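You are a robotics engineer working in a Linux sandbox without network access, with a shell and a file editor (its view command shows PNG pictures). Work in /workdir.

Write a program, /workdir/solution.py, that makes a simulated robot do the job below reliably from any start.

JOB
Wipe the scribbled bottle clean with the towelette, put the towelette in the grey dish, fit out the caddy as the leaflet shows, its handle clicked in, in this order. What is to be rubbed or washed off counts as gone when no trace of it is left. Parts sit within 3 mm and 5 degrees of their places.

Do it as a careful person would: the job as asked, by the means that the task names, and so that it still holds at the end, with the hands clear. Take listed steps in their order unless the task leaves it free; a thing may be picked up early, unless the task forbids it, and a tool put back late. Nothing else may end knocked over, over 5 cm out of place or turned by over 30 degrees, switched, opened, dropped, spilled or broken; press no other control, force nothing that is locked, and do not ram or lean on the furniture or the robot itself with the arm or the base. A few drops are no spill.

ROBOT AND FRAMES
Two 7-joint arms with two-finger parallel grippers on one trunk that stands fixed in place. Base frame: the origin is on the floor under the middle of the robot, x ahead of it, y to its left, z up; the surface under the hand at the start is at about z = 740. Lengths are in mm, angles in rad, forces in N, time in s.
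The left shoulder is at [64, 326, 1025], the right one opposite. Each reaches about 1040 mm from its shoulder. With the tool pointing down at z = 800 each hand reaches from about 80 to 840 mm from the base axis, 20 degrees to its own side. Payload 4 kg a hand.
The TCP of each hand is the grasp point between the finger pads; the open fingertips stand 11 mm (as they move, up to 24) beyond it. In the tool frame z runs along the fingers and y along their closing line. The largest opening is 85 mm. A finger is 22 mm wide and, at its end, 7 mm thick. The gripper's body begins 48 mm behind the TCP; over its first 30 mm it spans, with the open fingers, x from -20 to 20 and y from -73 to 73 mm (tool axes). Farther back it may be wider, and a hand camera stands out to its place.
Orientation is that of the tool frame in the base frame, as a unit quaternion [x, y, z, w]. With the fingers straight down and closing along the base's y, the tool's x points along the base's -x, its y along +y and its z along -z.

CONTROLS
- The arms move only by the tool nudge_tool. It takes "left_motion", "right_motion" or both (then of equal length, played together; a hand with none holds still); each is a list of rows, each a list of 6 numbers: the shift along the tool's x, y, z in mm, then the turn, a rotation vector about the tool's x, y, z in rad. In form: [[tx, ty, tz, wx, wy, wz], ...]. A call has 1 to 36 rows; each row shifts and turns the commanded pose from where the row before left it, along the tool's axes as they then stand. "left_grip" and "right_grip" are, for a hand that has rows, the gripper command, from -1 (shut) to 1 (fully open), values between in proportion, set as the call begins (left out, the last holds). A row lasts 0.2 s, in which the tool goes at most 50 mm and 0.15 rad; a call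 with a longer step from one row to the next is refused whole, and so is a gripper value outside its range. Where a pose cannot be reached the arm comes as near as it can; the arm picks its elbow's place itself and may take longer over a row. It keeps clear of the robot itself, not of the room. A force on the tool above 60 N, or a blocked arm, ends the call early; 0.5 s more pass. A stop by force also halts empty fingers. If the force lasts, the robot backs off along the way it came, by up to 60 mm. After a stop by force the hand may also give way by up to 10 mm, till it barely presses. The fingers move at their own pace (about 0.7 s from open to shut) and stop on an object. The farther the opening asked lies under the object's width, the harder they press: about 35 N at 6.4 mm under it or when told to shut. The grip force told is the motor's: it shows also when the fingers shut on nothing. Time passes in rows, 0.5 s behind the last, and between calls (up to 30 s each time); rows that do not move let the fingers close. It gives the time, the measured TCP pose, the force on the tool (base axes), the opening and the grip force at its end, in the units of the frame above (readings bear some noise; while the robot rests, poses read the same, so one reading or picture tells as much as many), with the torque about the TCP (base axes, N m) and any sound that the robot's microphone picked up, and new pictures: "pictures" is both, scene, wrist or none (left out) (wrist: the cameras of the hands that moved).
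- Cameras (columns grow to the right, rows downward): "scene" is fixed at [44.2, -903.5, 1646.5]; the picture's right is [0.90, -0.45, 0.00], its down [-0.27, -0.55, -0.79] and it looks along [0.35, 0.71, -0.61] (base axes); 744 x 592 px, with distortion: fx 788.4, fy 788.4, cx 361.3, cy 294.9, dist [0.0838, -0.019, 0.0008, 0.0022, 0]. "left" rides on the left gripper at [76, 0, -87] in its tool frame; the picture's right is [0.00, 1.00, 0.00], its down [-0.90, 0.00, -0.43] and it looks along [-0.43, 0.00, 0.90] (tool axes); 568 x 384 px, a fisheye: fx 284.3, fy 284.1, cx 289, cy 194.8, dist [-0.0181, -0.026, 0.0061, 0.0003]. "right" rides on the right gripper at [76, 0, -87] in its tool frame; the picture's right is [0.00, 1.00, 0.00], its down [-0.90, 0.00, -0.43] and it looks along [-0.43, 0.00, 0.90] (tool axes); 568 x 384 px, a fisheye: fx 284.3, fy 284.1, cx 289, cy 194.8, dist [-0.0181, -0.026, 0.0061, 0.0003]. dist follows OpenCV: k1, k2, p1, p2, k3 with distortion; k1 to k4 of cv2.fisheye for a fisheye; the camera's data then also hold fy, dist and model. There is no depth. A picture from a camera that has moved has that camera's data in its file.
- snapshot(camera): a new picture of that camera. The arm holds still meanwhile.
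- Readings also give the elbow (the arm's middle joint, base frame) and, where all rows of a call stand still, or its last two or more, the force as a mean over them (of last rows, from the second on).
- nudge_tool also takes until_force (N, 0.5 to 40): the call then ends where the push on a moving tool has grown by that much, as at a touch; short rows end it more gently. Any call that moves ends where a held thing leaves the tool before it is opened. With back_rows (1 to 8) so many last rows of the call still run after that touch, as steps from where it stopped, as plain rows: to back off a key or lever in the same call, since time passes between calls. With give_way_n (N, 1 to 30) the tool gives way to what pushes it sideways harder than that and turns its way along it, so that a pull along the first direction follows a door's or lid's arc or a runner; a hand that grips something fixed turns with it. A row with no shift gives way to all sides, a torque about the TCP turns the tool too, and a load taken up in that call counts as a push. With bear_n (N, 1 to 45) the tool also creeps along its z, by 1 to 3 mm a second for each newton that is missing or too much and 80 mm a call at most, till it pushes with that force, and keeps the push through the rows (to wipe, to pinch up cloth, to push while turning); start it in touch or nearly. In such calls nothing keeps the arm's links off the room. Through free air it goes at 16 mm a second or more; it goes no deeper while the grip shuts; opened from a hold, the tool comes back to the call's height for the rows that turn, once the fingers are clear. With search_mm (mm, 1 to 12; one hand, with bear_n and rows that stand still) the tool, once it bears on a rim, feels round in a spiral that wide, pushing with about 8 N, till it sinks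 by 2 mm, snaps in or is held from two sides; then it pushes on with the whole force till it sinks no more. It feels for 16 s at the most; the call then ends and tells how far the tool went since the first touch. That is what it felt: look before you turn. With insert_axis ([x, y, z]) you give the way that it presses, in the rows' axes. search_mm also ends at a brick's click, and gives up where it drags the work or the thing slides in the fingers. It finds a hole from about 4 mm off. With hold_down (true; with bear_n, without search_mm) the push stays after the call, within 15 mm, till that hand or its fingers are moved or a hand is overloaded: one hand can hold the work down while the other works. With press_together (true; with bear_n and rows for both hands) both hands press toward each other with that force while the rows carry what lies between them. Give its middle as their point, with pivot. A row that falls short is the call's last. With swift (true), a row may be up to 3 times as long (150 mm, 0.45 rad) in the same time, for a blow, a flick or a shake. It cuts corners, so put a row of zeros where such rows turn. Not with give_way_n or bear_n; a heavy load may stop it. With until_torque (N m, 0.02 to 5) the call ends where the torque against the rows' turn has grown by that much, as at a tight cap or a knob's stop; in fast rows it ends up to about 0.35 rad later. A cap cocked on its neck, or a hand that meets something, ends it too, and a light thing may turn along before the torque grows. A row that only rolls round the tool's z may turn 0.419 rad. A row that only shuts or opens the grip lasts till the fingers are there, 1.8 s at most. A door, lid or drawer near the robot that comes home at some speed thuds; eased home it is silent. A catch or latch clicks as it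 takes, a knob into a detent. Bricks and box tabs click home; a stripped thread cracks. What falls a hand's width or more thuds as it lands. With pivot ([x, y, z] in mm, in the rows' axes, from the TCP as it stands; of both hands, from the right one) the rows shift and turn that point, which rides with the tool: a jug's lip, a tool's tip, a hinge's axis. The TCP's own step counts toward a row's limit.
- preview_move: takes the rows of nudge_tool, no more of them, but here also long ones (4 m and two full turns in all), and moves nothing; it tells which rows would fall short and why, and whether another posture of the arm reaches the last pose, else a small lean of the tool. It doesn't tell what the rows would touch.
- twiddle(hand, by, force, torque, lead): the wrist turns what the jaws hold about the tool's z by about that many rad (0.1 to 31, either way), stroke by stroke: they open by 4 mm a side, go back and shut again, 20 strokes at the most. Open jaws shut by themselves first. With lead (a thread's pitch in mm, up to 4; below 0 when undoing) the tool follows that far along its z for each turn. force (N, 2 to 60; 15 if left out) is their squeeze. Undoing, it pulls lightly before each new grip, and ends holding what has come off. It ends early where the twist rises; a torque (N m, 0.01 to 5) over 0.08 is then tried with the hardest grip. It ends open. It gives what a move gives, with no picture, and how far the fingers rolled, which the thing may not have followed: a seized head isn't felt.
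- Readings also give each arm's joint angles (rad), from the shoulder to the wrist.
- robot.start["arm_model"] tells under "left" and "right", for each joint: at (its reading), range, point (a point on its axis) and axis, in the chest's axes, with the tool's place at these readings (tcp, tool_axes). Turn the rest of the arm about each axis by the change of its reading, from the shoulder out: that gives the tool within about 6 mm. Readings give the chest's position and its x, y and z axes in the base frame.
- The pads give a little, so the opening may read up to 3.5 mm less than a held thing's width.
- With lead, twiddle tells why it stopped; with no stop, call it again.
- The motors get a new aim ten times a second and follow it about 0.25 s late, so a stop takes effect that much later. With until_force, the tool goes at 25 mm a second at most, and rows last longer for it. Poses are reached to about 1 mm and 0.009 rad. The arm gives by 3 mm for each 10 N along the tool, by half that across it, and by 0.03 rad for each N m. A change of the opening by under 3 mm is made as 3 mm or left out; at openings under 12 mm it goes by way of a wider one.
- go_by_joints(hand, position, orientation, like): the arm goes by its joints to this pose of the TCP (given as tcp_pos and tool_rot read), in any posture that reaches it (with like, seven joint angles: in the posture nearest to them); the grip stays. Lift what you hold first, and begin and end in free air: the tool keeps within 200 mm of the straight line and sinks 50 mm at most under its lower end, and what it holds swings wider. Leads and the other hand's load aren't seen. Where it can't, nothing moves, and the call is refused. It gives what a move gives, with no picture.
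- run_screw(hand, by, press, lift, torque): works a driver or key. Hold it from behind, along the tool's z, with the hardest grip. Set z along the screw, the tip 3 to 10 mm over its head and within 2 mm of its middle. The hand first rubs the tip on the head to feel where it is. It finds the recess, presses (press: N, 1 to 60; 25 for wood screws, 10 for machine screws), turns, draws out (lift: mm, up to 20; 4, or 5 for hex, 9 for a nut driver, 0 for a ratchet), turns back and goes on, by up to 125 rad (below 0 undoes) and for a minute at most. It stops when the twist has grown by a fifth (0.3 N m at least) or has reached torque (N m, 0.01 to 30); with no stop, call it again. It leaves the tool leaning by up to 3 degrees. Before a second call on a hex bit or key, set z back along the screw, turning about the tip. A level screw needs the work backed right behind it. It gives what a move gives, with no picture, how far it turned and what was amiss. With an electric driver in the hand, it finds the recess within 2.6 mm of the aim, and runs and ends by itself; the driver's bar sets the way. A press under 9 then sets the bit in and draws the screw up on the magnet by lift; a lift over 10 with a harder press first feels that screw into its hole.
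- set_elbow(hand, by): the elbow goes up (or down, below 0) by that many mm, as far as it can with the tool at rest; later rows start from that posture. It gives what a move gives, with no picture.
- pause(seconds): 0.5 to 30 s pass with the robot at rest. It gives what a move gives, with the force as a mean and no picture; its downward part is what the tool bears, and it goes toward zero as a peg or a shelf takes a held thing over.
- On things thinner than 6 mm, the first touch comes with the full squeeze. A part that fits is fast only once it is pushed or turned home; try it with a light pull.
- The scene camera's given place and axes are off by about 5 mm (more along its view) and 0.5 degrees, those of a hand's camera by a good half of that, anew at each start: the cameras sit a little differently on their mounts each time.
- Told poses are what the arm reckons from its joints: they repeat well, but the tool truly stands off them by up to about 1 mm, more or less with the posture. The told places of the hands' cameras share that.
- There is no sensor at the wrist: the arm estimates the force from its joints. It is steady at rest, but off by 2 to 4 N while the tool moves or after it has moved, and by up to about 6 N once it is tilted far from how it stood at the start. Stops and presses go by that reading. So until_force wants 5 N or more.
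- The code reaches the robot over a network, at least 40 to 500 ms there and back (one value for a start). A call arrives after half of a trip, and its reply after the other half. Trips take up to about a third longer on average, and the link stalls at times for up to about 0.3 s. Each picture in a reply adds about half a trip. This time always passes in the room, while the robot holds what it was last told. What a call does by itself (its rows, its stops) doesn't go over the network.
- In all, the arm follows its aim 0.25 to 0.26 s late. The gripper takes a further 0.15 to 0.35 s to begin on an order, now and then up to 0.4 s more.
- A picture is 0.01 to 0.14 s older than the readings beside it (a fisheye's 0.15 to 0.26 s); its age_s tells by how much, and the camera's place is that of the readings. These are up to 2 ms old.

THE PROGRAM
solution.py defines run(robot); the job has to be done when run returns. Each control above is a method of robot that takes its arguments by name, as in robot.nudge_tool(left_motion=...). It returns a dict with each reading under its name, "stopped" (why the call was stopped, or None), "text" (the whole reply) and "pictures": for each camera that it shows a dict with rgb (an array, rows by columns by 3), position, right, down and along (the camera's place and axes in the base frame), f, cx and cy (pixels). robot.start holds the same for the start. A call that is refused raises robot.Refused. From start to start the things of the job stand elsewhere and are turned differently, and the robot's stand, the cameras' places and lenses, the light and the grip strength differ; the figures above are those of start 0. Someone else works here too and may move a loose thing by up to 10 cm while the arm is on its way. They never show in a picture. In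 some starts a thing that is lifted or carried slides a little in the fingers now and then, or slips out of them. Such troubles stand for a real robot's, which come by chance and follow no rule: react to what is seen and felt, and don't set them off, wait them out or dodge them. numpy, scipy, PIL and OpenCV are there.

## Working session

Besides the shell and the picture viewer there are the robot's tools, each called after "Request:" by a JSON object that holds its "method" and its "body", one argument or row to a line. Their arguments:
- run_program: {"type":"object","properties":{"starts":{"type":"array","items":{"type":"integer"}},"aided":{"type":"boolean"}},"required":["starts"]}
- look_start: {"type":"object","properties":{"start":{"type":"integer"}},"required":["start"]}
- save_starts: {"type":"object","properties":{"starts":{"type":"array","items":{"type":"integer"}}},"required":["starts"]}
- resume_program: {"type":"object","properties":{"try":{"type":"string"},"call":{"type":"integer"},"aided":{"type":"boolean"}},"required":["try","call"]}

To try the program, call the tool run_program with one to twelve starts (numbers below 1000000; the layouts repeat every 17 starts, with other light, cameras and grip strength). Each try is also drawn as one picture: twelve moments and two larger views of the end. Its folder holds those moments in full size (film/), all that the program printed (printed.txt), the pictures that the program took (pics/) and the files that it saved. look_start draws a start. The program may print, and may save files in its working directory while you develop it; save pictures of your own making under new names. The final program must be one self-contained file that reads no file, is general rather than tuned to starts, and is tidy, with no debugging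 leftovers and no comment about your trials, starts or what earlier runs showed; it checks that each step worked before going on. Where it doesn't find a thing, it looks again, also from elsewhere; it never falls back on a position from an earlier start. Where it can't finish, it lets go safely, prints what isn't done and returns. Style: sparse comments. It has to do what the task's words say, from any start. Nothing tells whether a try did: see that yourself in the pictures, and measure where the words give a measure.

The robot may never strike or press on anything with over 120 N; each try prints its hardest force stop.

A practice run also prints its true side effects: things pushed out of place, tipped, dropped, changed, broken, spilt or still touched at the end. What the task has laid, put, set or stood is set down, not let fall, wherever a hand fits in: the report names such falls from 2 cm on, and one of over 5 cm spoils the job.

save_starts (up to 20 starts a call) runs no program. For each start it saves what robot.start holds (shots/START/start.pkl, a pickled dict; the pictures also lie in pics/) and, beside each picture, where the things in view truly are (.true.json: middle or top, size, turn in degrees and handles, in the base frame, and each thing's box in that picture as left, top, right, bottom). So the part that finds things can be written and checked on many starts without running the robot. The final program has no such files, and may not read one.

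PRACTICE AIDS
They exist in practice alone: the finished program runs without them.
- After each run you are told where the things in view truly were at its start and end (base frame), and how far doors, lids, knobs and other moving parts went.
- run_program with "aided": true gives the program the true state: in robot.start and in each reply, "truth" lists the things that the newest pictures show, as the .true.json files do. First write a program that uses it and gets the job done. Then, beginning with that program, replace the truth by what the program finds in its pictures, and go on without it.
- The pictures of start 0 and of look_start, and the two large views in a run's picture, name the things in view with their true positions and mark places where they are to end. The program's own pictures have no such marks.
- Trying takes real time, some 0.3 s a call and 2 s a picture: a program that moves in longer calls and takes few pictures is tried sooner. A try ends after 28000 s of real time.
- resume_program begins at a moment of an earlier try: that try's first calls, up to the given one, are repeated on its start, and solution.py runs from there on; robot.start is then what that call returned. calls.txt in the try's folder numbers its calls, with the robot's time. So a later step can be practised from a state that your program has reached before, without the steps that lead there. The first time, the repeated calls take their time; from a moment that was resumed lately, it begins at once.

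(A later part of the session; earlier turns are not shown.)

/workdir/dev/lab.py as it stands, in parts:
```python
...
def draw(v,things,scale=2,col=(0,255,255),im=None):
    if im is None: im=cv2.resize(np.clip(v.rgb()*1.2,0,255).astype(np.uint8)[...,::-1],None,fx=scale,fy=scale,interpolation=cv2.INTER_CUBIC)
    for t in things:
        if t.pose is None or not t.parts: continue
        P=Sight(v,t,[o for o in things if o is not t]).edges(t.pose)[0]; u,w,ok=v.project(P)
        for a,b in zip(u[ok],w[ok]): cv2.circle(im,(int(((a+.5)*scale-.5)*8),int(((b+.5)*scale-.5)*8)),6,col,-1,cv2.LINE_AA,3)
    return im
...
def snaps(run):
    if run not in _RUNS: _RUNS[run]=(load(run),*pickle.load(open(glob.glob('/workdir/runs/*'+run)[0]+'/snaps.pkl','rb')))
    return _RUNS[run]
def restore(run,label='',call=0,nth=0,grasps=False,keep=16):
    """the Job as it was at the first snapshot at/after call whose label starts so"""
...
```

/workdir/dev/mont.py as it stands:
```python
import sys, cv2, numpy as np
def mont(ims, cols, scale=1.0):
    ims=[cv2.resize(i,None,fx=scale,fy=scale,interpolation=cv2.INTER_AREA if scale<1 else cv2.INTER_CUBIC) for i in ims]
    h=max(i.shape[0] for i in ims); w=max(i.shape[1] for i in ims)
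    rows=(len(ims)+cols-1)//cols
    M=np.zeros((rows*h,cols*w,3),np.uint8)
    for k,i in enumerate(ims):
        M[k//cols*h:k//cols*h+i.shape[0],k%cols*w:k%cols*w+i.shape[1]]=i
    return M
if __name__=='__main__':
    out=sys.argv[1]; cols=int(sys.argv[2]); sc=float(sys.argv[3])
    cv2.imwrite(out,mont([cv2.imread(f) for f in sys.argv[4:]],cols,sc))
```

```bash
cd /workdir/dev; cat src/30_vision.py src/35_finding.py
```

```text
# ---------------------------------------------------------------- pictures

MOUNT = frame((76, 0, -87.4), (0, 1, 0), unit((-0.431, 0, 0.902)))
WOOD_RGB = np.array([120.0, 90.0, 50.0])


def colour_features(rgb):
    r, g, b = np.moveaxis(np.log(rgb + 6.0), -1, 0)
    return np.stack([(r + g + b) / 3, r - g, g - b], -1)


def colour_table():
    """The chance of each colour class, for 48 levels a channel on a square-root scale."""
    levels = ((np.arange(48) + 0.5) / 48) ** 2 * 300
    features = colour_features(np.stack(np.meshgrid(levels, levels, levels, indexing='ij'), -1).reshape(-1, 3))
    table = np.zeros((len(features), FLOOR + 1))
    for colour, weight, *numbers in PALETTE:
        root = np.zeros((3, 3))
        root[np.triu_indices(3)] = numbers[3:]
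        squares = (((features - numbers[:3]) @ root) ** 2).sum(1)
        table[:, colour] += weight * np.prod(np.diag(root)) * (1 + squares / 12) ** -7.5
    return (table / (table.sum(1, keepdims=True) + 0.01)).astype(np.float32)


def likeness(sheen=0.0):
    """How far each class (columns) may stand for a thing's colour (rows). Glossy rims mirror the caddy's teal."""
    alike = np.eye(PRINT + 1, FLOOR + 1, dtype=np.float32)
    alike[PRINT] = 0.6
    alike[PRINT, [WOOD, BROWN, PALE, CREAM, SKY, FLOOR]] = 0, 0.3, 1, 1, 1, 1
    alike[PALE, [CREAM, SKY, FLOOR]] = 0.9, 0.9, 0.7
    alike[CREAM, [PALE, FLOOR]] = 0.85
    alike[SKY, PALE] = 0.7
    alike[BROWN, WOOD] = 0.35
    alike[DARK, [PURPLE, FLOOR]] = 0.5
    alike[PURPLE, DARK] = 0.6
    alike[PURPLE, BLUE] = alike[YELLOW, GREEN] = alike[PINK, PALE] = alike[PINK, PURPLE] = sheen
    return alike


def box_hits(origin, rays, boxes, grow=0.0, rounded=0.0):
    """How far each ray goes before it enters one of the boxes."""
    nearest = np.full(len(rays), np.inf)
    slopes = 1 / np.where(np.abs(rays) < 1e-9, 1e-9, rays)
    for middle, half, radius in boxes:
        size = np.maximum(half + grow - rounded * radius * np.array([1, 1, 0]), 0.3)
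        centre, spread = (middle - origin) * slopes, size * np.abs(slopes)
        enter, leave = (centre - spread).max(1), (centre + spread).min(1)
        nearest = np.where((enter < leave) & (enter > 0), np.minimum(nearest, enter), nearest)
    return nearest


class Camera:
    """A hand's fisheye, with the correction of its mount as far as it is known."""

    def __init__(self, picture):
        self.focal, self.centre = np.array([picture['f'], picture['fy']]), np.array([picture['cx'], picture['cy']])
        self.dist = picture['dist']
        self.size = np.array(picture['rgb'].shape[1::-1])
        self.correction = np.eye(4)
        offsets = (np.dstack(np.meshgrid(*[np.arange(1.5, n, 4) for n in self.size])) - self.centre) / self.focal
        angles = np.linspace(0, 1.4, 100)
        angle = np.interp(np.linalg.norm(offsets, axis=-1), self.bent(angles), angles)[..., None]
        self.rays = np.dstack([unit(offsets) * np.sin(angle), np.cos(angle)])
        self.lit = angle[..., 0] < 1.04
        colours = self.colours(picture)
        warmth = colours[:, 0] / colours[:, 2]
        self.gain = self.first_gain = WOOD_RGB / np.median(colours[warmth >= np.percentile(warmth, 75)], 0)

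    def colours(self, picture):
        small = cv2.resize(picture['rgb'], None, fx=0.25, fy=0.25, interpolation=cv2.INTER_AREA)[self.lit] + 1.0
        return small[small[:, 1] >= min(22, small[:, 1].mean())]

    def balance(self, picture):
        """Renews the gains that give the table's wood, the warmest colour around, its usual look."""
        colours = self.colours(picture)
        r, g, b = (colours * self.first_gain).T
        wood = colours[(r > 1.19 * g) & (r < 1.78 * g) & (g > 1.38 * b) & (g < 2.95 * b)]
        if len(wood) > 300:
            self.gain = WOOD_RGB / np.median(wood, 0)
        return self.gain

    def bent(self, angle):
        a, (k1, k2, k3, k4) = angle * angle, self.dist
        return angle * (1 + a * (k1 + a * (k2 + a * (k3 + a * k4))))

    def project(self, points):
        """Pixel columns and rows of points in the camera's axes, and whether the picture holds them."""
        x, y, z = np.moveaxis(points, -1, 0)
        radius = np.sqrt(x * x + y * y) + 1e-6
        angle = np.arctan2(radius, z)
        scale = self.bent(angle) / radius
        u, v = x * scale * self.focal[0] + self.centre[0], y * scale * self.focal[1] + self.centre[1]
        inside = (angle < 1.04) & (u > 1) & (u < self.size[0] - 2) & (v > 1) & (v < self.size[1] - 2)
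        return np.where(inside, u, 0), np.where(inside, v, 0), inside


class View:
    """A picture of a hand's camera, with its colours evened out on the table's wood."""
    table = match = rim = None

    def __init__(self, camera, picture, tcp, balls, number):
        self.camera, self.number = camera, number
        self.told = frame(tcp, picture['right'], picture['along'])
        self.told = shift(tcp) @ turn(rotvec(self.told)) @ shift(MOUNT[:3, :3].T @ MOUNT[:3, 3])
        self.correction = np.eye(4)
        self.robot = self.ball_depth(*balls)
        self.raw = picture['rgb']
        self.gain = camera.balance(picture)
        if View.table is None:
            View.table = colour_table()
            View.match, View.rim = View.table @ likeness().T, View.table @ likeness(0.66).T
        levels = np.minimum(np.sqrt(self.rgb() / 300) * 48, 47).astype(np.int32)
        self.codes = (levels[..., 0] * 48 + levels[..., 1]) * 48 + levels[..., 2]
        self.depths = {}
        self.over_table = np.ones_like(camera.lit)

    def rgb(self):
        return cv2.GaussianBlur(self.raw * self.gain.astype(np.float32), (0, 0), 0.7)

    @property
    def pose(self):
        return self.told @ self.camera.correction @ self.correction

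    @property
    def eye(self):
        return self.pose[:3, 3]

    def project(self, points):
        return self.camera.project(carry(inverse(self.pose), points))

    def code(self, u, v):
        return self.codes[(v + 0.5).astype(int), (u + 0.5).astype(int)]

    def ground(self):
        """Where the ray of every fourth pixel meets the table's plane."""
        rays = self.camera.rays @ self.pose[:3, :3].T
        return self.eye + rays * (self.eye[2] - TABLE) / np.maximum(-rays[..., 2:], 1e-3)

    def ball_depth(self, middles, radii):
        middles = carry(inverse(self.pose), middles)
        ahead = (middles[:, 2] > 0) & (np.linalg.norm(middles, axis=1) > radii + 8)
        middles, radii = middles[ahead].astype(np.float32), radii[ahead].astype(np.float32) + 1.5
        along = self.camera.rays.astype(np.float32) @ middles.T
        inside = along ** 2 - (middles ** 2).sum(1) + radii ** 2
        depth = np.where((inside > 0) & (along > 0), along - radii, np.inf).min(-1, initial=np.inf)
        behind_fingers = np.arange(len(depth))[:, None] > 0.72 * len(depth)
        return np.where(behind_fingers, ndimage.minimum_filter(depth, 7), depth)

    def depth(self, thing):
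        """The distance to a thing's boxes, for every fourth pixel."""
        key = np.round(inverse(thing.pose) @ self.pose * (200, 200, 200, 0.5)).tobytes()
        if self.depths.get(thing, (None,))[0] != key:
            T = inverse(thing.pose) @ self.pose
            rays = self.camera.rays.reshape(-1, 3) @ T[:3, :3].T
            depth = np.full(len(rays), np.inf, np.float32)
            along = rays @ (thing.middle - T[:3, 3])
            near = ((thing.middle - T[:3, 3]) ** 2).sum() - along ** 2 < (np.linalg.norm(thing.half) + 5) ** 2
            depth[near] = box_hits(T[:3, 3], rays[near], thing.boxes, 1.5)
            self.depths[thing] = key, depth.reshape(self.camera.lit.shape)
        return self.depths[thing][1]


def coarse(grid, u, v):
    return grid[(v / 4).astype(int), (u / 4).astype(int)]


# ---------------------------------------------------------------- finding things

FACE_X, FACE_Z = np.arange(-16, 16.1, 0.5), np.arange(3, 93, 0.5)
MOUNT_PLAY = np.array([2.5, 2.5, 4, 0.005, 0.005, 0.005])


def twist(steps):
    return stacked(Rotation.from_rotvec(steps[..., 3:].reshape(-1, 3)), steps[..., :3].reshape(-1, 3))


def twist_rows(T, points, ways):
    """How a twist of the frame T moves the points along the ways."""
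    local, ways = carry(inverse(T), points), ways @ T[:3, :3]
    return np.c_[ways, np.cross(local, ways)]


class Sight:
    """What one view can tell about one thing, given what else is known to stand in it."""

    def __init__(self, view, thing, others):
        self.view, self.thing = view, thing
        self.near = view.robot
        self.trust = np.where(view.over_table, 1.0, 0.1 if thing.colour in (PALE, PRINT) else 0.6)
        for other in others:
            if other.pose is not None and other.since <= view.number:
                view.depth(other)
            if other in view.depths:
                depth = view.depths[other][1]
                self.near = np.minimum(self.near, depth)
                if other.colour in (thing.colour, PRINT):
                    covered = ndimage.binary_dilation(np.isfinite(depth))
                    self.trust[covered] = 0.4 if other.colour == PRINT and thing.colour != PALE else 0.1

    def samples(self, poses):
        """For each pose: where the thing's sample points fall in the picture, and how many pixels each stands for."""
        thing, view = self.thing, self.view
        seen_from = (inverse(view.pose) @ poses).astype(np.float32)
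        turned = seen_from[:, :3, :3].transpose(0, 2, 1)
        points = thing.points.astype(np.float32) @ turned + seen_from[:, None, :3, 3]
        facing = -np.einsum('nsi,nsi->ns', thing.normals.astype(np.float32) @ turned, points)
        distance = np.sqrt(np.einsum('nsi,nsi->ns', points, points))
        u, v, shown = view.camera.project(points)
        shown &= (facing > 0) & (coarse(self.near, u, v) > distance - 8)
        return u, v, shown * facing * thing.patch * view.camera.focal[0] ** 2 / np.maximum(distance, 60) ** 3

    def evidence(self, poses):
        """For each pose: the pixels that fit the thing less those that don't, and all that should show it."""
        u, v, pixels = self.samples(poses)
        fit = 2 * View.match[self.view.code(u, v), self.thing.colours] - 1
        return (pixels * np.where(fit > 0, fit * coarse(self.trust, u, v), fit)).sum(1), pixels.sum(1)

    def haze(self):
        """For each of the thing's colours: how near every fourth pixel is to a trusted one of that colour."""
        haze = np.zeros((*self.trust.shape, PRINT + 1), np.float32)
        for colour in np.unique(self.thing.colours):
            fit = cv2.resize(View.match[self.view.codes, colour], self.trust.shape[::-1], interpolation=cv2.INTER_AREA)
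            haze[..., colour] = np.exp(-ndimage.distance_transform_edt(fit * self.trust < 0.45) / 4)
        return haze

    def rough_evidence(self, poses):
        """Like the evidence, but it grows already as a thin thing comes near its place."""
        u, v, pixels = self.samples(poses)
        return (pixels * (self.haze[(v / 4).astype(int), (u / 4).astype(int), self.thing.colours] - 0.45)).sum(1)

    def bareness(self, pose):
        """The share of the thing's place in the picture that shows the table's wood instead."""
        u, v, pixels = self.samples(pose[None])
        pixels = pixels * (self.thing.colours != BROWN)
        return (pixels * View.table[self.view.code(u, v), WOOD]).sum() / max(pixels.sum(), 450, 12 * pixels.max())

    def skin(self, pose, points, normals):
        """The colours at points of the thing's surface, and how squarely each is seen."""
        view = self.view
        toward = carry(inverse(pose), view.eye) - points
        u, v, shown = view.project(carry(pose, points))
        shown &= coarse(self.near, u, v) > np.linalg.norm(toward, axis=-1) - 8
        rgb = cv2.remap(view.rgb(), u.astype(np.float32), v.astype(np.float32), cv2.INTER_LINEAR)
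        return rgb, shown * np.maximum((unit(toward) * normals).sum(-1), 0)

    def marks(self, pose):
        """Where thin light lines lie on the front of the scribbled bottle, and where that can be told."""
        x, z = np.meshgrid(FACE_X, FACE_Z)
        bulge = np.clip((np.abs(x) - 10) / 17, 0, 1)
        rgb, square = self.skin(pose, np.dstack([x, -1 - 15 * np.sqrt(1 - bulge ** 2), z]), (0, -1, 0))
        level = np.log(cv2.GaussianBlur(rgb[..., 1], (0, 0), 0.8) + 12)
        ground = ndimage.grey_opening(ndimage.median_filter(level, 3), (19, 1))
        clear = ndimage.minimum_filter(square * (ground < math.log(130)), (13, 5)) > 0.2
        return clear * (level - ground), clear

    def edges(self, pose):
        """Points of the outline, of colour borders and of a top's rim, their outward ways, and both colours."""
        thing, view = self.thing, self.view
        eye = carry(inverse(pose), view.eye)
        toward = unit(eye - thing.edge_points)
        front = np.einsum('nfi,ni->nf', thing.edge_faces[..., :3], toward) > 0
        colours = thing.edge_faces[..., 3].astype(int)
        crown = (thing.edge_points[:, 2] > thing.crown) & (toward[:, 2] > 0.3)
        border = front.all(1) & ((colours[:, 0] != colours[:, 1]) | crown)
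        across = np.cross(toward, thing.edge_runs)
        length = np.linalg.norm(across, axis=1)
        keep = ((front[:, 0] != front[:, 1]) | border) & (length > 0.3 * np.linalg.norm(thing.edge_runs, axis=1))
        points, border, length = thing.edge_points[keep], border[keep], length[keep]
        ways = unit(across[keep]) * np.where(front[keep, :1], 1, -1)
        inner = np.where(front[keep, 0], *colours[keep].T)
        outer = np.where(border, colours[keep, 1], -1)
        distance = np.linalg.norm(points - eye, axis=1)
        beside = box_hits(eye, unit(points + 3 * ways - eye), thing.boxes, -0.5, 0.3)
        keep = border | np.isinf(beside) | ((beside > distance - 6) & (inner != thing.colour))
        points, ways = carry(pose, points), ways @ pose[:3, :3].T
        u, v, shown = view.project(points)
        keep &= shown & (coarse(ndimage.minimum_filter(self.near, 3), u, v) > distance - 8)
        return points[keep], ways[keep], inner[keep], outer[keep], length[keep]

    def measure(self, pose, reach):
        """Looks across each edge for the place where it truly lies.

        Returns the points, their outward ways in pixels a millimetre, the pixels that each is off, and weights.
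        """
        view = self.view
        points, ways, inner, outer, length = self.edges(pose)
        if not len(points):
            return points, ways, length, length
        scale = view.camera.focal[0] / np.linalg.norm(points - view.eye, axis=1)[:, None]
        steps = np.arange(-reach - 3, reach + 3.5)
        u, v, shown = view.project(points[:, None] + steps[:, None] * (ways / scale)[:, None])
        codes = view.code(u, v)
        own = np.where(outer[:, None] < 0, View.rim[codes, inner[:, None]],
                       (1 + View.table[codes, inner[:, None]] - View.table[codes, outer[:, None]]) / 2)
        pixels = cv2.remap(view.raw, u.astype(np.float32), v.astype(np.float32), cv2.INTER_LINEAR)
        own = np.where((inner == outer)[:, None], 2.5 * np.log(pixels.sum(-1) + 30.0), own)
        drop = (own[:, 1:-5] + own[:, 2:-4] - own[:, 4:-2] - own[:, 5:-1]) / 2
        best = (drop * np.exp(-0.5 * (steps[3:-3] / (reach + 1)) ** 2)).argmax(1)
        rows = np.arange(len(points))
        window = rows[:, None], best[:, None] + np.arange(7)
        rgb = pixels[window] ** 2.0
        slope = np.einsum('nsi,ni->ns', np.diff(rgb, axis=1), unit(rgb[:, 5] - rgb[:, 1]))
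        slope = np.maximum(slope * (0.5, 1, 1, 1, 1, 0.5), 0) ** 2 + 1e-6
        off = best - reach + slope @ (np.arange(6) - 2.5) / slope.sum(1)
        found = (drop[rows, best] > 0.3) & shown.all(1)
        return points, ways * scale, off, found * np.minimum(length * scale[:, 0] / 4, 1)


class Scene:
    """The things of the job, the pictures of them, and the search for their poses."""

    def __init__(self):
        self.bottles = make_bottles()
        self.scribbled, self.oil, _, self.tube = self.bottles[:4]
        self.dividers = (make_divider('long divider', 113.5), make_divider('first short divider', 69.5),
                         make_divider('second short divider', 69.5))
        self.handle, self.caddy, self.dish = make_handle(), make_caddy(), make_dish()
        self.stand, self.leaflet, self.towelette = make_stand(), make_leaflet(), make_towelette()
        self.slots = dict(zip((self.handle, *self.dividers),
                              (shift(0, 60, 6), shift(0, 20, 5), shift(0, -20, 5), shift(0, -60, 5))))
        self.things = [self.leaflet, self.caddy, self.dish, self.stand, self.towelette, *self.slots, *self.bottles]
        self.views = []
        self.count = 0
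        self.table_sides = None
        self.random = np.random.default_rng(1)

    def add_view(self, camera, picture, tcp, balls):
        view = View(camera, picture, tcp, balls, self.count)
        if self.table_sides is not None:
            view.over_table = self.inside_table(view.ground()) > 6
        self.count += 1
        self.views = self.views[-15:] + [view]
        return view

    def inside_table(self, points):
        return -(points[..., :2] @ self.table_sides[:, :2].T + self.table_sides[:, 2]).max(-1)

    def find_table(self, views):
        grid = np.stack(np.meshgrid(np.arange(100, 1200, 8), np.arange(-800, 1000, 8), TABLE), -1)[:, :, 0]
        wood = np.zeros(grid.shape[:2])
        for view in views:
            u, v, shown = view.project(grid)
            wood = np.maximum(wood, shown * View.table[view.code(u, v), WOOD])
        labels, count = ndimage.label(ndimage.binary_opening(wood > 0.8, np.ones((4, 4))))
        if not count:
            raise Trouble('the table is not in view')
        top = labels == 1 + np.bincount(labels.ravel())[1:].argmax()
        self.table_sides = ConvexHull(grid[top][:, :2]).equations
        for view in self.views:
            view.over_table = self.inside_table(view.ground()) > 6

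    def sights(self, thing, views):
        return [Sight(view, thing, [other for other in self.things if other is not thing]) for view in views]

    @staticmethod
    def score(sights, poses, rough=False):
        return np.concatenate([sum(sight.rough_evidence(some) if rough else sight.evidence(some)[0] for sight in sights)
                               for some in np.array_split(poses, 1 + len(poses) // 400)])

    @staticmethod
    def agreement(sights, pose):
        """The share of a thing's pixels that fit, from -1 to 1, and their number."""
        fit, pixels = np.sum([sight.evidence(pose[None]) for sight in sights], 0)[:, 0]
        return fit / max(pixels, 1), pixels

    def spots(self, sights, probes, size, around=None, radius=np.inf, count=8):
        """Places over which the views agree with the probes, each a height and a colour."""
        heights, colours = np.array(probes).T
        grid = np.stack(np.meshgrid(np.arange(150, 1050, 8), np.arange(-650, 700, 8), heights), -1)
        valid = self.inside_table(grid[:, :, 0]) > 0
        if around is not None:
            valid &= np.linalg.norm(grid[:, :, 0, :2] - around[:2], axis=-1) < radius
        votes, points = np.zeros(valid.shape), grid[valid]
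        for sight in sights:
            u, v, shown = sight.view.project(points)
            shown &= coarse(sight.near, u, v) > np.linalg.norm(points - sight.view.eye, axis=-1) - 25
            fit = View.match[sight.view.code(u, v), colours.astype(int)]
            votes[valid] += (shown * (fit * coarse(sight.trust, u, v) - 0.4 * (1 - fit))).sum(1)
        votes = ndimage.gaussian_filter(np.maximum(votes, 0), max(size / 16, 0.8))
        peaks = np.argwhere((votes == ndimage.maximum_filter(votes, 2 * round(size / 16) + 3)) & (votes > 0))
        peaks = peaks[np.argsort(-votes[tuple(peaks.T)])[:count]]
        return grid[peaks[:, 0], peaks[:, 1], 0, :2]

    @staticmethod
    def resting(spots, rest, middle, yaws=12):
        """Poses of a thing at rest, with a point of it over each spot."""
        rest = shift(*-carry(rest, middle)[:2], 0) @ rest
        return np.array([upright(x, y, TABLE, 2 * math.pi * k / yaws) @ rest
                         for x, y in spots for k in range(yaws)]).reshape(-1, 4, 4)

    def climb(self, sights, poses, steps, rounds=11, rough=False):
        """Improves the best of the poses by ever smaller random steps, and returns the winner."""
        middle = sights[0].thing.middle
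        scores = self.score(sights, poses, rough)
        for k in range(rounds):
            best = np.argsort(-scores)[:max(round(20 * 0.72 ** k), 2)]
            poses, brood = poses[best], 14 + 2 * k
            draws = self.random.normal(size=(len(poses), brood, 6)) * steps * 0.76 ** k
            draws *= self.random.random(draws.shape) < 0.7
            draws[:, 0] = 0
            moves, young = twist(draws), np.repeat(poses, brood, 0)
            centres = carry(young, middle[None])[:, 0]
            moves[:, :3, 3] += centres - np.einsum('nij,nj->ni', moves[:, :3, :3], centres)
            young = moves @ young
            scores = self.score(sights, young, rough).reshape(-1, brood)
            poses, scores = young[np.arange(len(poses)) * brood + scores.argmax(1)], scores.max(1)
        return poses[scores.argmax()]

    def adjust(self, fits, reaches=(6, 4, 2, 2), askew=()):
        """Fits outlines by least squares. Each fit is (sights, pose, pivot, play of a twist about the pivot).

        The cameras or single views named as askew are corrected too. Returns the poses.
        """
        play = np.concatenate([fit[3] for fit in fits] + [MOUNT_PLAY] * len(askew))
        state = np.zeros((len(fits) + len(askew), 6))
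        for row, source in zip(state[len(fits):], askew):
            row[:] = *source.correction[:3, 3], *rotvec(source.correction)
        poses = [fit[1] for fit in fits]
        for reach in reaches:
            blocks, offs, weights = [np.zeros((0, len(play)))], [[]], [[]]
            for i, (sights, _, pivot, _) in enumerate(fits):
                for sight in sights:
                    points, ways, off, weight = sight.measure(poses[i], reach)
                    rows = np.zeros((len(off), *state.shape))
                    rows[:, i] = twist_rows(pivot, points, ways)
                    for k, source in enumerate(askew, len(fits)):
                        if source in (sight.view, sight.view.camera):
                            rows[:, k] = -twist_rows(sight.view.pose, points, ways)
                    blocks.append(rows.reshape(len(off), len(play)))
                    offs.append(off)
                    weights.append(weight * min(1, 30 / max(weight.sum(), 1)))
            rows, off, weight = np.vstack(blocks), np.concatenate(offs), np.concatenate(weights)
            step = np.zeros(len(play))
            for width in reach * np.array([0.8, 0.5, 0.35, 0.35]):
                pull = weight / (1 + ((off - rows @ step) / width) ** 2) / 0.7 ** 2
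                step = np.linalg.solve(rows.T * pull @ rows + np.diag(play ** -2.0),
                                       rows.T @ (pull * off) - state.ravel() / play ** 2)
            state += step.reshape(state.shape)
            moves = twist(state)
            poses = [pivot @ move @ inverse(pivot) @ pose for move, (_, pose, pivot, _) in zip(moves, fits)]
            for source, move in zip(askew, moves[len(fits):]):
                source.correction = move
        return poses

    @staticmethod
    def outline_share(sights, pose):
        """The share of a thing's plain edges that are found where they should be, or None if there are too few.

        It is less where the edges that face one way are missing.
        """
        hits, facing = [], []
        for sight in sights:
            points, ways, off, weight = sight.measure(pose, 2)
            hit = (weight > 0) & (np.abs(off) < 1.6)
            plain = hit | (coarse(sight.trust, *sight.view.project(points)[:2]) > 0.2)
            hits.append(hit[plain])
            facing.append(np.abs(ways[plain] @ pose[:3, :3]).argmax(1))
        hits, facing = np.concatenate(hits), np.concatenate(facing)
        if len(hits) < 10:
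            return None
        return min([hits.mean()] + [2 * hits[facing == k].mean() for k in range(3) if (facing == k).sum() > 14])

    def borne_out(self, sights, pose, least=0.3):
        """Whether the pictures show the thing in this pose, as far as they can tell."""
        outline = self.outline_share(sights, pose)
        if outline is not None:
            return outline >= least
        return max(sight.bareness(pose) for sight in sights) < 0.4

    def tab_checked(self, sights, pose):
        """A divider's pose, turned over if its tab shows at the other long edge."""
        poses = np.array([pose, pose @ shift(0, 0, 56) @ turn(math.pi, 0, 0)])
        return poses[(self.score(sights, poses) + (40, 0)).argmax()]

    def search(self, thing, views, around=None, radius=np.inf, rests=None):
        """The best pose of a thing that rests on the table, and how well it fits."""
        sights, poses = self.sights(thing, views), []
        for rest in rests or thing.rests[:1]:
            points = carry(rest, thing.points)
            axis = carry(rest, thing.middle) * np.c_[np.ones((4, 2)), (0.25, 0.8, 1.4, 1.95)]
            colours = thing.colours[np.linalg.norm(points - axis[:, None], axis=-1).argmin(1)]
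            spots = self.spots(sights, np.c_[TABLE + axis[:, 2], colours], np.sort(thing.half)[1], around, radius)
            poses.append(self.resting(spots, rest, thing.middle))
        poses = np.concatenate(poses)
        if not len(poses):
            return None, -1
        size = min(max(thing.half.max() / 6, 10), 25)
        pose = self.climb(sights, poses, np.array([size, size, 0, 0, 0, 0.25]))
        return pose, self.agreement(sights, pose)[0]

    def tumbled(self, sights, around, radius, last):
        """Likely poses of a thing that may lean or lie on something in any way."""
        thing = sights[0].thing
        anchor = np.array([0, 0, 130.0]) if thing is self.handle else thing.middle
        colour = PALE if thing is self.handle else thing.colour
        turns = Rotation.random(260, random_state=self.random)
        seeds = [stacked(turns, (x, y, z) - turns.apply(anchor))
                 for z in TABLE + np.array([10, 30, 50, 75, 105, 140])
                 for x, y in self.spots(sights, [(z, colour)], 20, around, radius, 4)]
        seeds += [] if last is None else [[raised(last, dz) for dz in range(-100, 1, 4)]]
        poses = np.concatenate([*seeds, np.zeros((0, 4, 4))])
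        poses = poses[carry(poses, thing.points[::6])[..., 2].min(1) > TABLE - 25]
        if not len(poses):
            return []
        steps = np.array([12, 12, 12, 0.3, 0.3, 0.3])
        found = [self.climb(sights, poses, steps, 15)]
        for _ in range(3):
            if len(poses):
                rough = self.climb(sights, poses, 1.5 * steps, 10, True)
                found.append(self.climb(sights, rough[None], steps / 2.5, 12))
                poses = poses[np.linalg.norm(carry(poses, anchor[None])[:, 0] - carry(rough, anchor), axis=1) > 45]
        return found

    def cloth_heap(self, pose, views):
        """The middle of the pale patch on the table near a pose, or None."""
        steps = np.arange(-110, 111, 4)
        grid = pose[:3, 3] + np.stack(np.meshgrid(steps, steps, 6), -1)[:, :, 0]
        votes = np.zeros(grid.shape[:2])
        for sight in self.sights(self.towelette, views):
            u, v, shown = sight.view.project(grid)
            shown &= coarse(sight.near, u, v) > np.linalg.norm(grid - sight.view.eye, axis=-1) - 10
            fit = 2 * View.match[sight.view.code(u, v), PALE] - 1
            votes += shown * np.where(fit > 0, fit * (coarse(sight.trust, u, v) > 0.5), 1.5 * fit)
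        depth = ndimage.distance_transform_edt(np.pad(votes > 0.3, 1))[1:-1, 1:-1]
        return grid[depth > 0.75 * depth.max()].mean(0) if depth.max() > 3.5 else None

    def find_leaflet(self, views):
        """The leaflet leans back at the far side of the table."""
        sights = self.sights(self.leaflet, views)
        poses = np.array([upright(x, y, TABLE, yaw - math.pi / 2) for x in range(700, 1100, 30)
                          for y in range(-400, 500, 40) for yaw in (-0.3, 0, 0.3)])
        return self.climb(sights, poses, np.array([20, 25, 0, 0, 0, 0.12]))

    def find_kit(self, views, members):
        """Finds the stand by the parts that wait in it."""
        kit = make_kit({thing: self.slots[thing] for thing in members})
        others = [thing for thing in self.things if thing is not self.stand and thing not in members]
        sights = [Sight(view, kit, others) for view in views]
        sleeve = carry(self.slots[self.handle], (0, 0, 130))
        spots = self.spots(sights, [(TABLE + sleeve[2], PALE)], 24, count=12)
        groups = [] if self.stand.pose is None else [self.stand.pose[None]]
        around = np.array([(x, y) for x in (-7, 0, 7) for y in (-7, 0, 7)])
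        groups += [self.resting(spot + around, np.eye(4), sleeve, 48) for spot in spots[:3]]
        groups += [self.resting(spots[3:], np.eye(4), sleeve, 48)] if len(spots) > 3 else []
        if not groups:
            return None, -1
        poses = np.array([self.climb(sights, group, np.array([12, 12, 0, 0, 0, 0.08]), 13) for group in groups])
        pose = poses[self.score(sights, poses).argmax()]
        return pose, self.agreement(sights, pose)[0]
```

```bash
cd /workdir/dev; ls ../runs/024_start152/pics | grep -E "^32[0-9]"; ls ../runs/024_start154/pics | grep -E "^33[0-5]"; ls ../runs/024_start161/pics | grep -E "^3(5[5-9]|6[0-1])"; cat lab.py
```

```text
321_right.json
321_right.png
323_right.json
323_right.png
325_right.json
325_right.png
327_right.json
327_right.png
329_left.json
329_left.png
331_right.json
331_right.png
333_right.json
333_right.png
335_right.json
335_right.png
356_left.json
356_left.png
358_left.json
358_left.png
360_left.json
360_left.png
"""offline helpers: from lab import *"""
import sys, os, glob, pickle, time, types, math
sys.path.insert(0,'/workdir/dev')
import numpy as np, cv2
from logs import load, rgb
from mont import mont
np.set_printoptions(suppress=True, precision=2, linewidth=200)
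for _f in sorted(glob.glob('/workdir/dev/src/*.py')):
    exec(compile(open(_f).read(), _f, 'exec'), globals())
NAMES={'scribbled bottle':'conditioner bottle','hair oil bottle':'hair oil','bath foam bottle':'bath foam','hand cream tube':'hand cream','deodorant stick':'deodorant','talc shaker':'talc','carrying handle':'handle','toiletry caddy':'caddy','grey dish':'dish','divider stand':'stand'}
SURVEYS=sorted(os.path.basename(p) for p in glob.glob('/workdir/runs/011_*'))+['006_start6','007_start5','007_start7']
def true_poses(r):
    out={}; k=0
    for t in r.get('truth',[]):
        if 'centre' not in t: continue
        n=NAMES.get(t['name'],t['name'])
        if n=='short divider': n=('second','first')[k]+' '+n; k+=1
        if n=='towelette': out[n]=shift(*t['centre']); continue
        if 'foot_top_z' not in t or t.get('tilt',0)>3 and n!='leaflet': continue
        out[n]=upright(*t['centre'][:2],t['foot_top_z'][0],math.radians(t['yaw']))
    return out
class Stub:
    def __init__(s,log):
        s.robot=types.SimpleNamespace(start=log[0][2]); s.reply=dict(log[0][2]); s.left,s.right=Hand(s,'left'),Hand(s,'right')
def views_of(run,pick=lambda note:note.strip()=='survey'):
    log=load(run); c=Stub(log); cams={}; out=[]; truth={}
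    for i,(n,kw,r,note) in enumerate(log):
        c.reply.update(r); truth.update(true_poses(r))
        if not pick(note): continue
        for side,p in r['pictures'].items():
            if side=='scene': continue
            rgb(p); p0=log[0][2]['pictures'][side]; rgb(p0); cams.setdefault(side,Camera(p0))
            b=[h.balls() for h in (c.left,c.right)]
            v=View(cams[side],p,r[side+'_tcp_pos'],(np.vstack([b[0][0],b[1][0]]),np.r_[b[0][1],b[1][1]]),len(out))
            v.truth=dict(truth); v.side=side; v.note=note; v.call=i; out.append(v)
    return out
def draw(v,things,scale=2,col=(0,255,255),im=None):
    if im is None: im=cv2.resize(np.clip(v.rgb()*1.2,0,255).astype(np.uint8)[...,::-1],None,fx=scale,fy=scale,interpolation=cv2.INTER_CUBIC)
    for t in things:
        if t.pose is None or not t.parts: continue
        P=Sight(v,t,[o for o in things if o is not t]).edges(t.pose)[0]; u,w,ok=v.project(P)
        for a,b in zip(u[ok],w[ok]): cv2.circle(im,(int(((a+.5)*scale-.5)*8),int(((b+.5)*scale-.5)*8)),6,col,-1,cv2.LINE_AA,3)
    return im
def err(t,T,pose=None):
    D=inverse(T)@(t.pose if pose is None else pose)
    return np.r_[(t.pose if pose is None else pose)[:2,3]-T[:2,3],math.degrees(wrap(yaw_of(D),2*math.pi if t.name in('hair oil','stand','leaflet') else math.pi))*(t.name not in('talc','towelette'))]
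_G={}; _RUNS={}
def snaps(run):
    if run not in _RUNS: _RUNS[run]=(load(run),*pickle.load(open(glob.glob('/workdir/runs/*'+run)[0]+'/snaps.pkl','rb')))
    return _RUNS[run]
def restore(run,label='',call=0,nth=0,grasps=False,keep=16):
    """the Job as it was at the first snapshot at/after call whose label starts so"""
    log,sn,shots=snaps(run); n,lab,S=[s for s in sn if s[0]>=call and s[1].startswith(label)][nth]
    for p in log[0][2]['pictures'].values():
        if p['file']: rgb(p)
    J=Job(types.SimpleNamespace(start=log[0][2])); by={t.name:t for t in (*J.things,J.bundle)}; by[None]=None
    for e in log[:n]: J.reply.update(e[2])
    for t in J.things:
        t.pose,t.since,pl,t.doubted,t.front_known=S['things'][t.name]; t.play=globals().get(pl,STANDING)
    for t in J.order:
        if grasps and t.name not in _G: _G[t.name]=grasps_of(t)
        t.grasps=_G[t.name] if grasps else [1]
    for h in J.hands:
        h.aim,l,h.grasp,hold,h.pinch,h.busy=S['hands'][h.side]; h.load=by[l]
        if hold: h.hold=Grasp.__new__(Grasp); h.hold.__dict__.update(hold)
    J.waiting=[by[k] for k in S['waiting']]; J.fitted=[by[k] for k in S['fitted']]; J.walls=S['walls']; J.table_sides=S['table']; J.places={by[k]:p for k,p in S['places'].items()}
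    for k in S['views'][-keep:]:
        i,side,tcp,balls,gain=shots[k]; p=log[i][2]['pictures'][side]; rgb(p); J.count=k; J.cameras[side].gain=gain
        v=J.add_view(J.cameras[side],p,tcp,balls); v.call=i; v.side=side; v.truth=log[i][2].get('truth'); p.pop('rgb')
    for s,(c,g) in S['cams'].items(): J.cameras[s].correction=c
    for v in J.views:
        if J.table_sides is not None: v.over_table=J.inside_table(v.ground())>6
    J.count=S['count']; J.snap=S; J.n=n; return J
def classes(v,scale=1):
    pal=np.array([(40,90,140),(230,230,230),(200,180,0),(140,0,120),(0,220,240),(20,40,80),(0,140,0),(170,220,240),(170,130,250),(200,60,0),(250,200,160),(0,0,0),(90,120,120)],np.float32)
    return cv2.resize((View.table[v.codes]@pal).astype(np.uint8),None,fx=scale,fy=scale,interpolation=cv2.INTER_NEAREST)
```

```bash
cd /workdir/dev; cat > t/post.py <<'E'
import sys; sys.path.insert(0,"/workdir/dev")
from lab import *
ims=[]
for run,call in (('024_start152',327),('024_start154',334),('024_start161',360)):
    log,sn,shots=snaps(run)
    print(run,[(s[0],s[1]) for s in sn if call-8<=s[0]<=call+3])
    J=restore(run,'',call,keep=2)
    for v in J.views: ims.append(draw(v,[*J.bottles,J.handle,J.caddy],1))
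cv2.imwrite('/tmp/a.png',mont(ims,2,1))
E
python3 t/post.py
```

```text
024_start152 [(322, 'review '), (322, 'peek'), (325, 'view 69'), (325, 'peek'), (327, 'view 70'), (327, 'track caddy'), (327, 'track conditioner bottle'), (327, 'track hair oil'), (327, 'doubt hair oil'), (327, 'recover '), (327, 'locate hair oil'), (327, 'peek'), (330, 'view 71'), (330, 'hunt hair oil'), (330, 'peek')]
024_start154 [(329, 'review '), (329, 'peek'), (332, 'view 76'), (332, 'peek'), (334, 'view 77'), (334, 'track caddy'), (334, 'track conditioner bottle'), (334, 'track hair oil'), (334, 'doubt hair oil'), (334, 'recover '), (335, 'locate hair oil'), (335, 'peek'), (337, 'view 78'), (337, 'hunt hair oil'), (337, 'peek')]
024_start161 [(355, 'review '), (355, 'peek'), (358, 'view 80'), (358, 'peek'), (360, 'view 81'), (360, 'track caddy'), (360, 'track conditioner bottle'), (360, 'track hair oil'), (360, 'doubt hair oil'), (360, 'recover '), (360, 'locate hair oil'), (360, 'peek'), (362, 'view 82'), (362, 'hunt hair oil'), (362, 'peek')]
```

View /tmp/a.png

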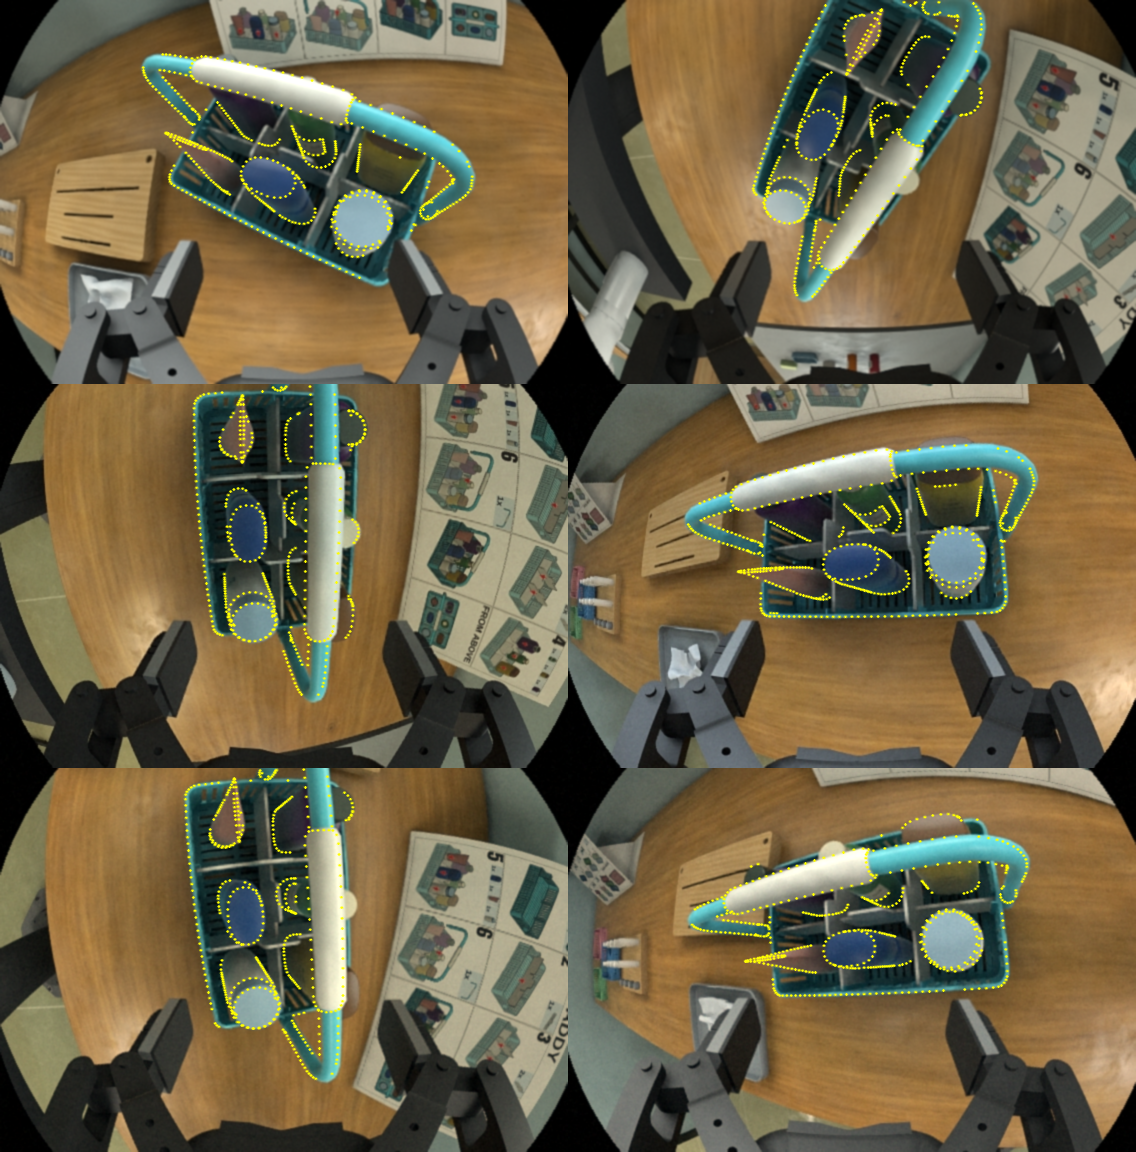

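```bash
cd /workdir/dev; sed -n 1,125p src/20_things.py; grep -n "front_known" src/*.py
```

```text
# ---------------------------------------------------------------- the things

WOOD, PALE, TEAL, PURPLE, YELLOW, BROWN, GREEN, CREAM, PINK, BLUE, SKY, DARK, FLOOR, PRINT = range(14)
FLIP = turn(0, 0, math.pi)
CADDY_FLOOR, HANDLE_SEAT, LUG_TOP = 3.8, 52.0, 70.0

# How far a pose may be off: shifts along x, y, z and turns about them.
STANDING = np.array([20, 20, 0.2, 0.0012, 0.0012, 0.5])
IN_SLOT = np.array([3, 2, 0.3, 0.06, 0.003, 0.03])
IN_CADDY = np.array([5, 5, 2, 0.04, 0.04, 0.15])
IN_HAND = np.array([2, 0.4, 3, 0.012, 0.05, 0.035])
SWINGING = np.array([0.3, 0.2, 1.5, 0.002, 0.04, 0.003])
PROPPED = np.array([1.5, 3, 0.2, 0.06, 0.015, 0.02])
LOOSE = np.array([12, 12, 12, 0.25, 0.25, 0.25])


def loft(*sections, x=0.0, power=2.0):
    """Rings round the z axis from rows (z, half x, half y, corner x, corner y, colour of the band after it)."""
    angles = (np.arange(24) + 0.5) * math.pi / 12
    way = np.c_[np.cos(angles), np.sin(angles)]
    way = np.sign(way) * np.abs(way) ** (2 / power)
    rings = [np.c_[np.sign(way) * (hx - rx, hy - ry) + way * (rx, ry) * 1.005 + (x, 0), np.full(24, z)]
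             for z, hx, hy, rx, ry, _ in sections]
    return np.array(rings), np.array([[s[-1]] * 24 for s in sections[:-1]])


def solid(*sections, roundness=(1, 1), **shape):
    """A closed loft from rows (z, half x, half y, colour)."""
    (low, _, _, first), (high, _, _, last) = sections[0], sections[-1]
    rows = ((low, 0.01, 0.01, first), *sections, (high, 0.01, 0.01, last))
    return loft(*[(z, hx, hy, roundness[0] * hx, roundness[1] * hy, colour) for z, hx, hy, colour in rows], **shape)


def tray(hx, hy, corner, height, wall, floor, colour, draft=0.0):
    rows = ((0, draft), (height, 0), (height, wall), (floor, wall + draft))
    walls = [(z, hx - d, hy - d, corner - d / 2, corner - d / 2, colour) for z, d in rows]
    return loft((0, *[0.01] * 4, colour), *walls, (floor, *[0.01] * 4, colour))


def tray_boxes(hx, hy, height, wall, floor):
    sides = [block((-hx + 3, hx - 3), sorted((s * hy, s * (hy - wall))), (0, height)) for s in (1, -1)]
    ends = [block(sorted((s * hx, s * (hx - wall))), (-hy + 3, hy - 3), (0, height)) for s in (1, -1)]
    return [*sides, *ends, block((-hx + 3, hx - 3), (-hy + 3, hy - 3), (0, floor))]


def pipe(path):
    """A round bar in the xz plane from rows (x, z, direction, radius, colour)."""
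    angles = np.arange(16)[:, None] * math.pi / 8
    rings = [(x, 0, z) + r * (np.cos(angles) * (math.sin(a), 0, -math.cos(a)) + np.sin(angles) * (0, 1, 0))
             for x, z, a, r, _ in path]
    return np.array(rings), np.array([[row[-1]] * 16 for row in path[:-1]])


def column(hx, hy, z0, z1, radius=None):
    return block((-hx, hx), (-hy, hy), (z0, z1), min(hx, hy) if radius is None else radius)


class Thing:
    """A rigid thing: boxes for keeping clear of it, and a coloured surface for finding it."""

    def __init__(self, name, boxes, parts, samples=170):
        self.name, self.boxes = name, boxes
        self.pose = None
        self.since = 0
        self.play = STANDING
        self.doubted = False
        self.vouched = False
        self.front_known = False
        self.leeway = 0.0
        self.grasps = []
        self.rests = [np.eye(4)]
        self.round = self.soft = False
        self.crown = np.inf
        self.colour = WOOD
        self.parts = parts
        low, high = np.min([m - h for m, h, _ in boxes], 0), np.max([m + h for m, h, _ in boxes], 0)
        self.middle, self.half = (low + high) / 2, (high - low) / 2
        self.balls = np.vstack([self.filling(*box) for box in boxes])
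        if parts:
            self.mesh(parts, samples)

    @staticmethod
    def filling(middle, half, _):
        radius = min(half.min(), 11.0)
        axes = [np.linspace(radius - h, h - radius, 1 + math.ceil((h - radius) / 9)) for h in half]
        grid = np.stack(np.meshgrid(*axes), -1).reshape(-1, 3)
        return np.c_[grid + middle, np.full(len(grid), radius)]

    def mesh(self, parts, samples):
        quads, edges = [], []
        for rings, colours in parts:
            ahead = np.roll(rings, -1, 1)
            a, b, c, d = rings[:-1], ahead[:-1], ahead[1:], rings[1:]
            cross = np.cross(c - a, d - b) / 2
            face = np.dstack([unit(cross), colours])
            quads.append(np.dstack([a, b, c, d, face, np.linalg.norm(cross, axis=-1)]).reshape(-1, 17))
            edges.append(np.dstack([a, d, face, np.roll(face, 1, 1)]).reshape(-1, 14))
            edges.append(np.dstack([c[:-1], d[:-1], face[1:], face[:-1]]).reshape(-1, 14))
        quads, edges = np.vstack(quads), np.vstack(edges)
        areas = np.cumsum(quads[:, 16])
        quads = quads[np.searchsorted(areas, (np.arange(samples) + 0.5) * areas[-1] / samples)]
        u, v = (np.arange(samples)[:, None] * (0.7549, 0.5698) % 1).T[..., None]
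        a, b, c, d = quads[:, :12].reshape(-1, 4, 3).transpose(1, 0, 2)
        self.points = (a + u * (b - a)) * (1 - v) + (d + u * (c - d)) * v
        self.normals, self.colours = quads[:, 12:15], quads[:, 15].astype(int)
        self.colour = np.bincount(self.colours).argmax()
        self.patch = areas[-1] / samples
        lengths = np.linalg.norm(edges[:, 3:6] - edges[:, :3], axis=1)
        bent = (np.abs(edges[:, 6:10] - edges[:, 10:]).max(1) > 0.01) & (lengths > 0.3)
        counts = np.ceil(lengths / 6).astype(int) * bent
        shares = np.concatenate([(np.arange(n) + 0.5) / n for n in counts if n])[:, None]
        edges = np.repeat(edges, counts, 0)
        run = edges[:, 3:6] - edges[:, :3]
        self.edge_points = edges[:, :3] + shares * run
        self.edge_runs = run / np.repeat(counts, counts)[:, None]
        self.edge_faces = edges[:, 6:].reshape(-1, 2, 4)

    def distance(self, points):
        return np.min([box_distance(points, box) for box in self.boxes], 0)

    @property
    def centre(self):
        return carry(self.pose, self.middle)
src/20_things.py:70:        self.front_known = False
src/40_cell.py:79:        thing.doubted, thing.since, thing.front_known = True, since, False
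src/60_wiping.py:45:                    thing.pose, thing.front_known = thing.pose @ side, True
src/60_wiping.py:50:        thing.pose, thing.front_known = thing.pose @ blank[0] @ FLIP, True
src/60_wiping.py:101:            if slewed or not thing.front_known and (self.holder(thing) or tilt_of(thing.pose) > 0.1):
src/60_wiping.py:104:            if not thing.front_known:
src/60_wiping.py:151:            thing.front_known = False
src/70_fitting.py:61:        thing.pose, thing.front_known = thing.pose @ turn(0, 0, yaw_of(inverse(thing.pose) @ pose)), True
src/70_fitting.py:79:        if close and not held and (thing.front_known or thing is not self.oil) and self.inspect(thing):
src/70_fitting.py:81:        if thing is self.oil and not thing.front_known:
```

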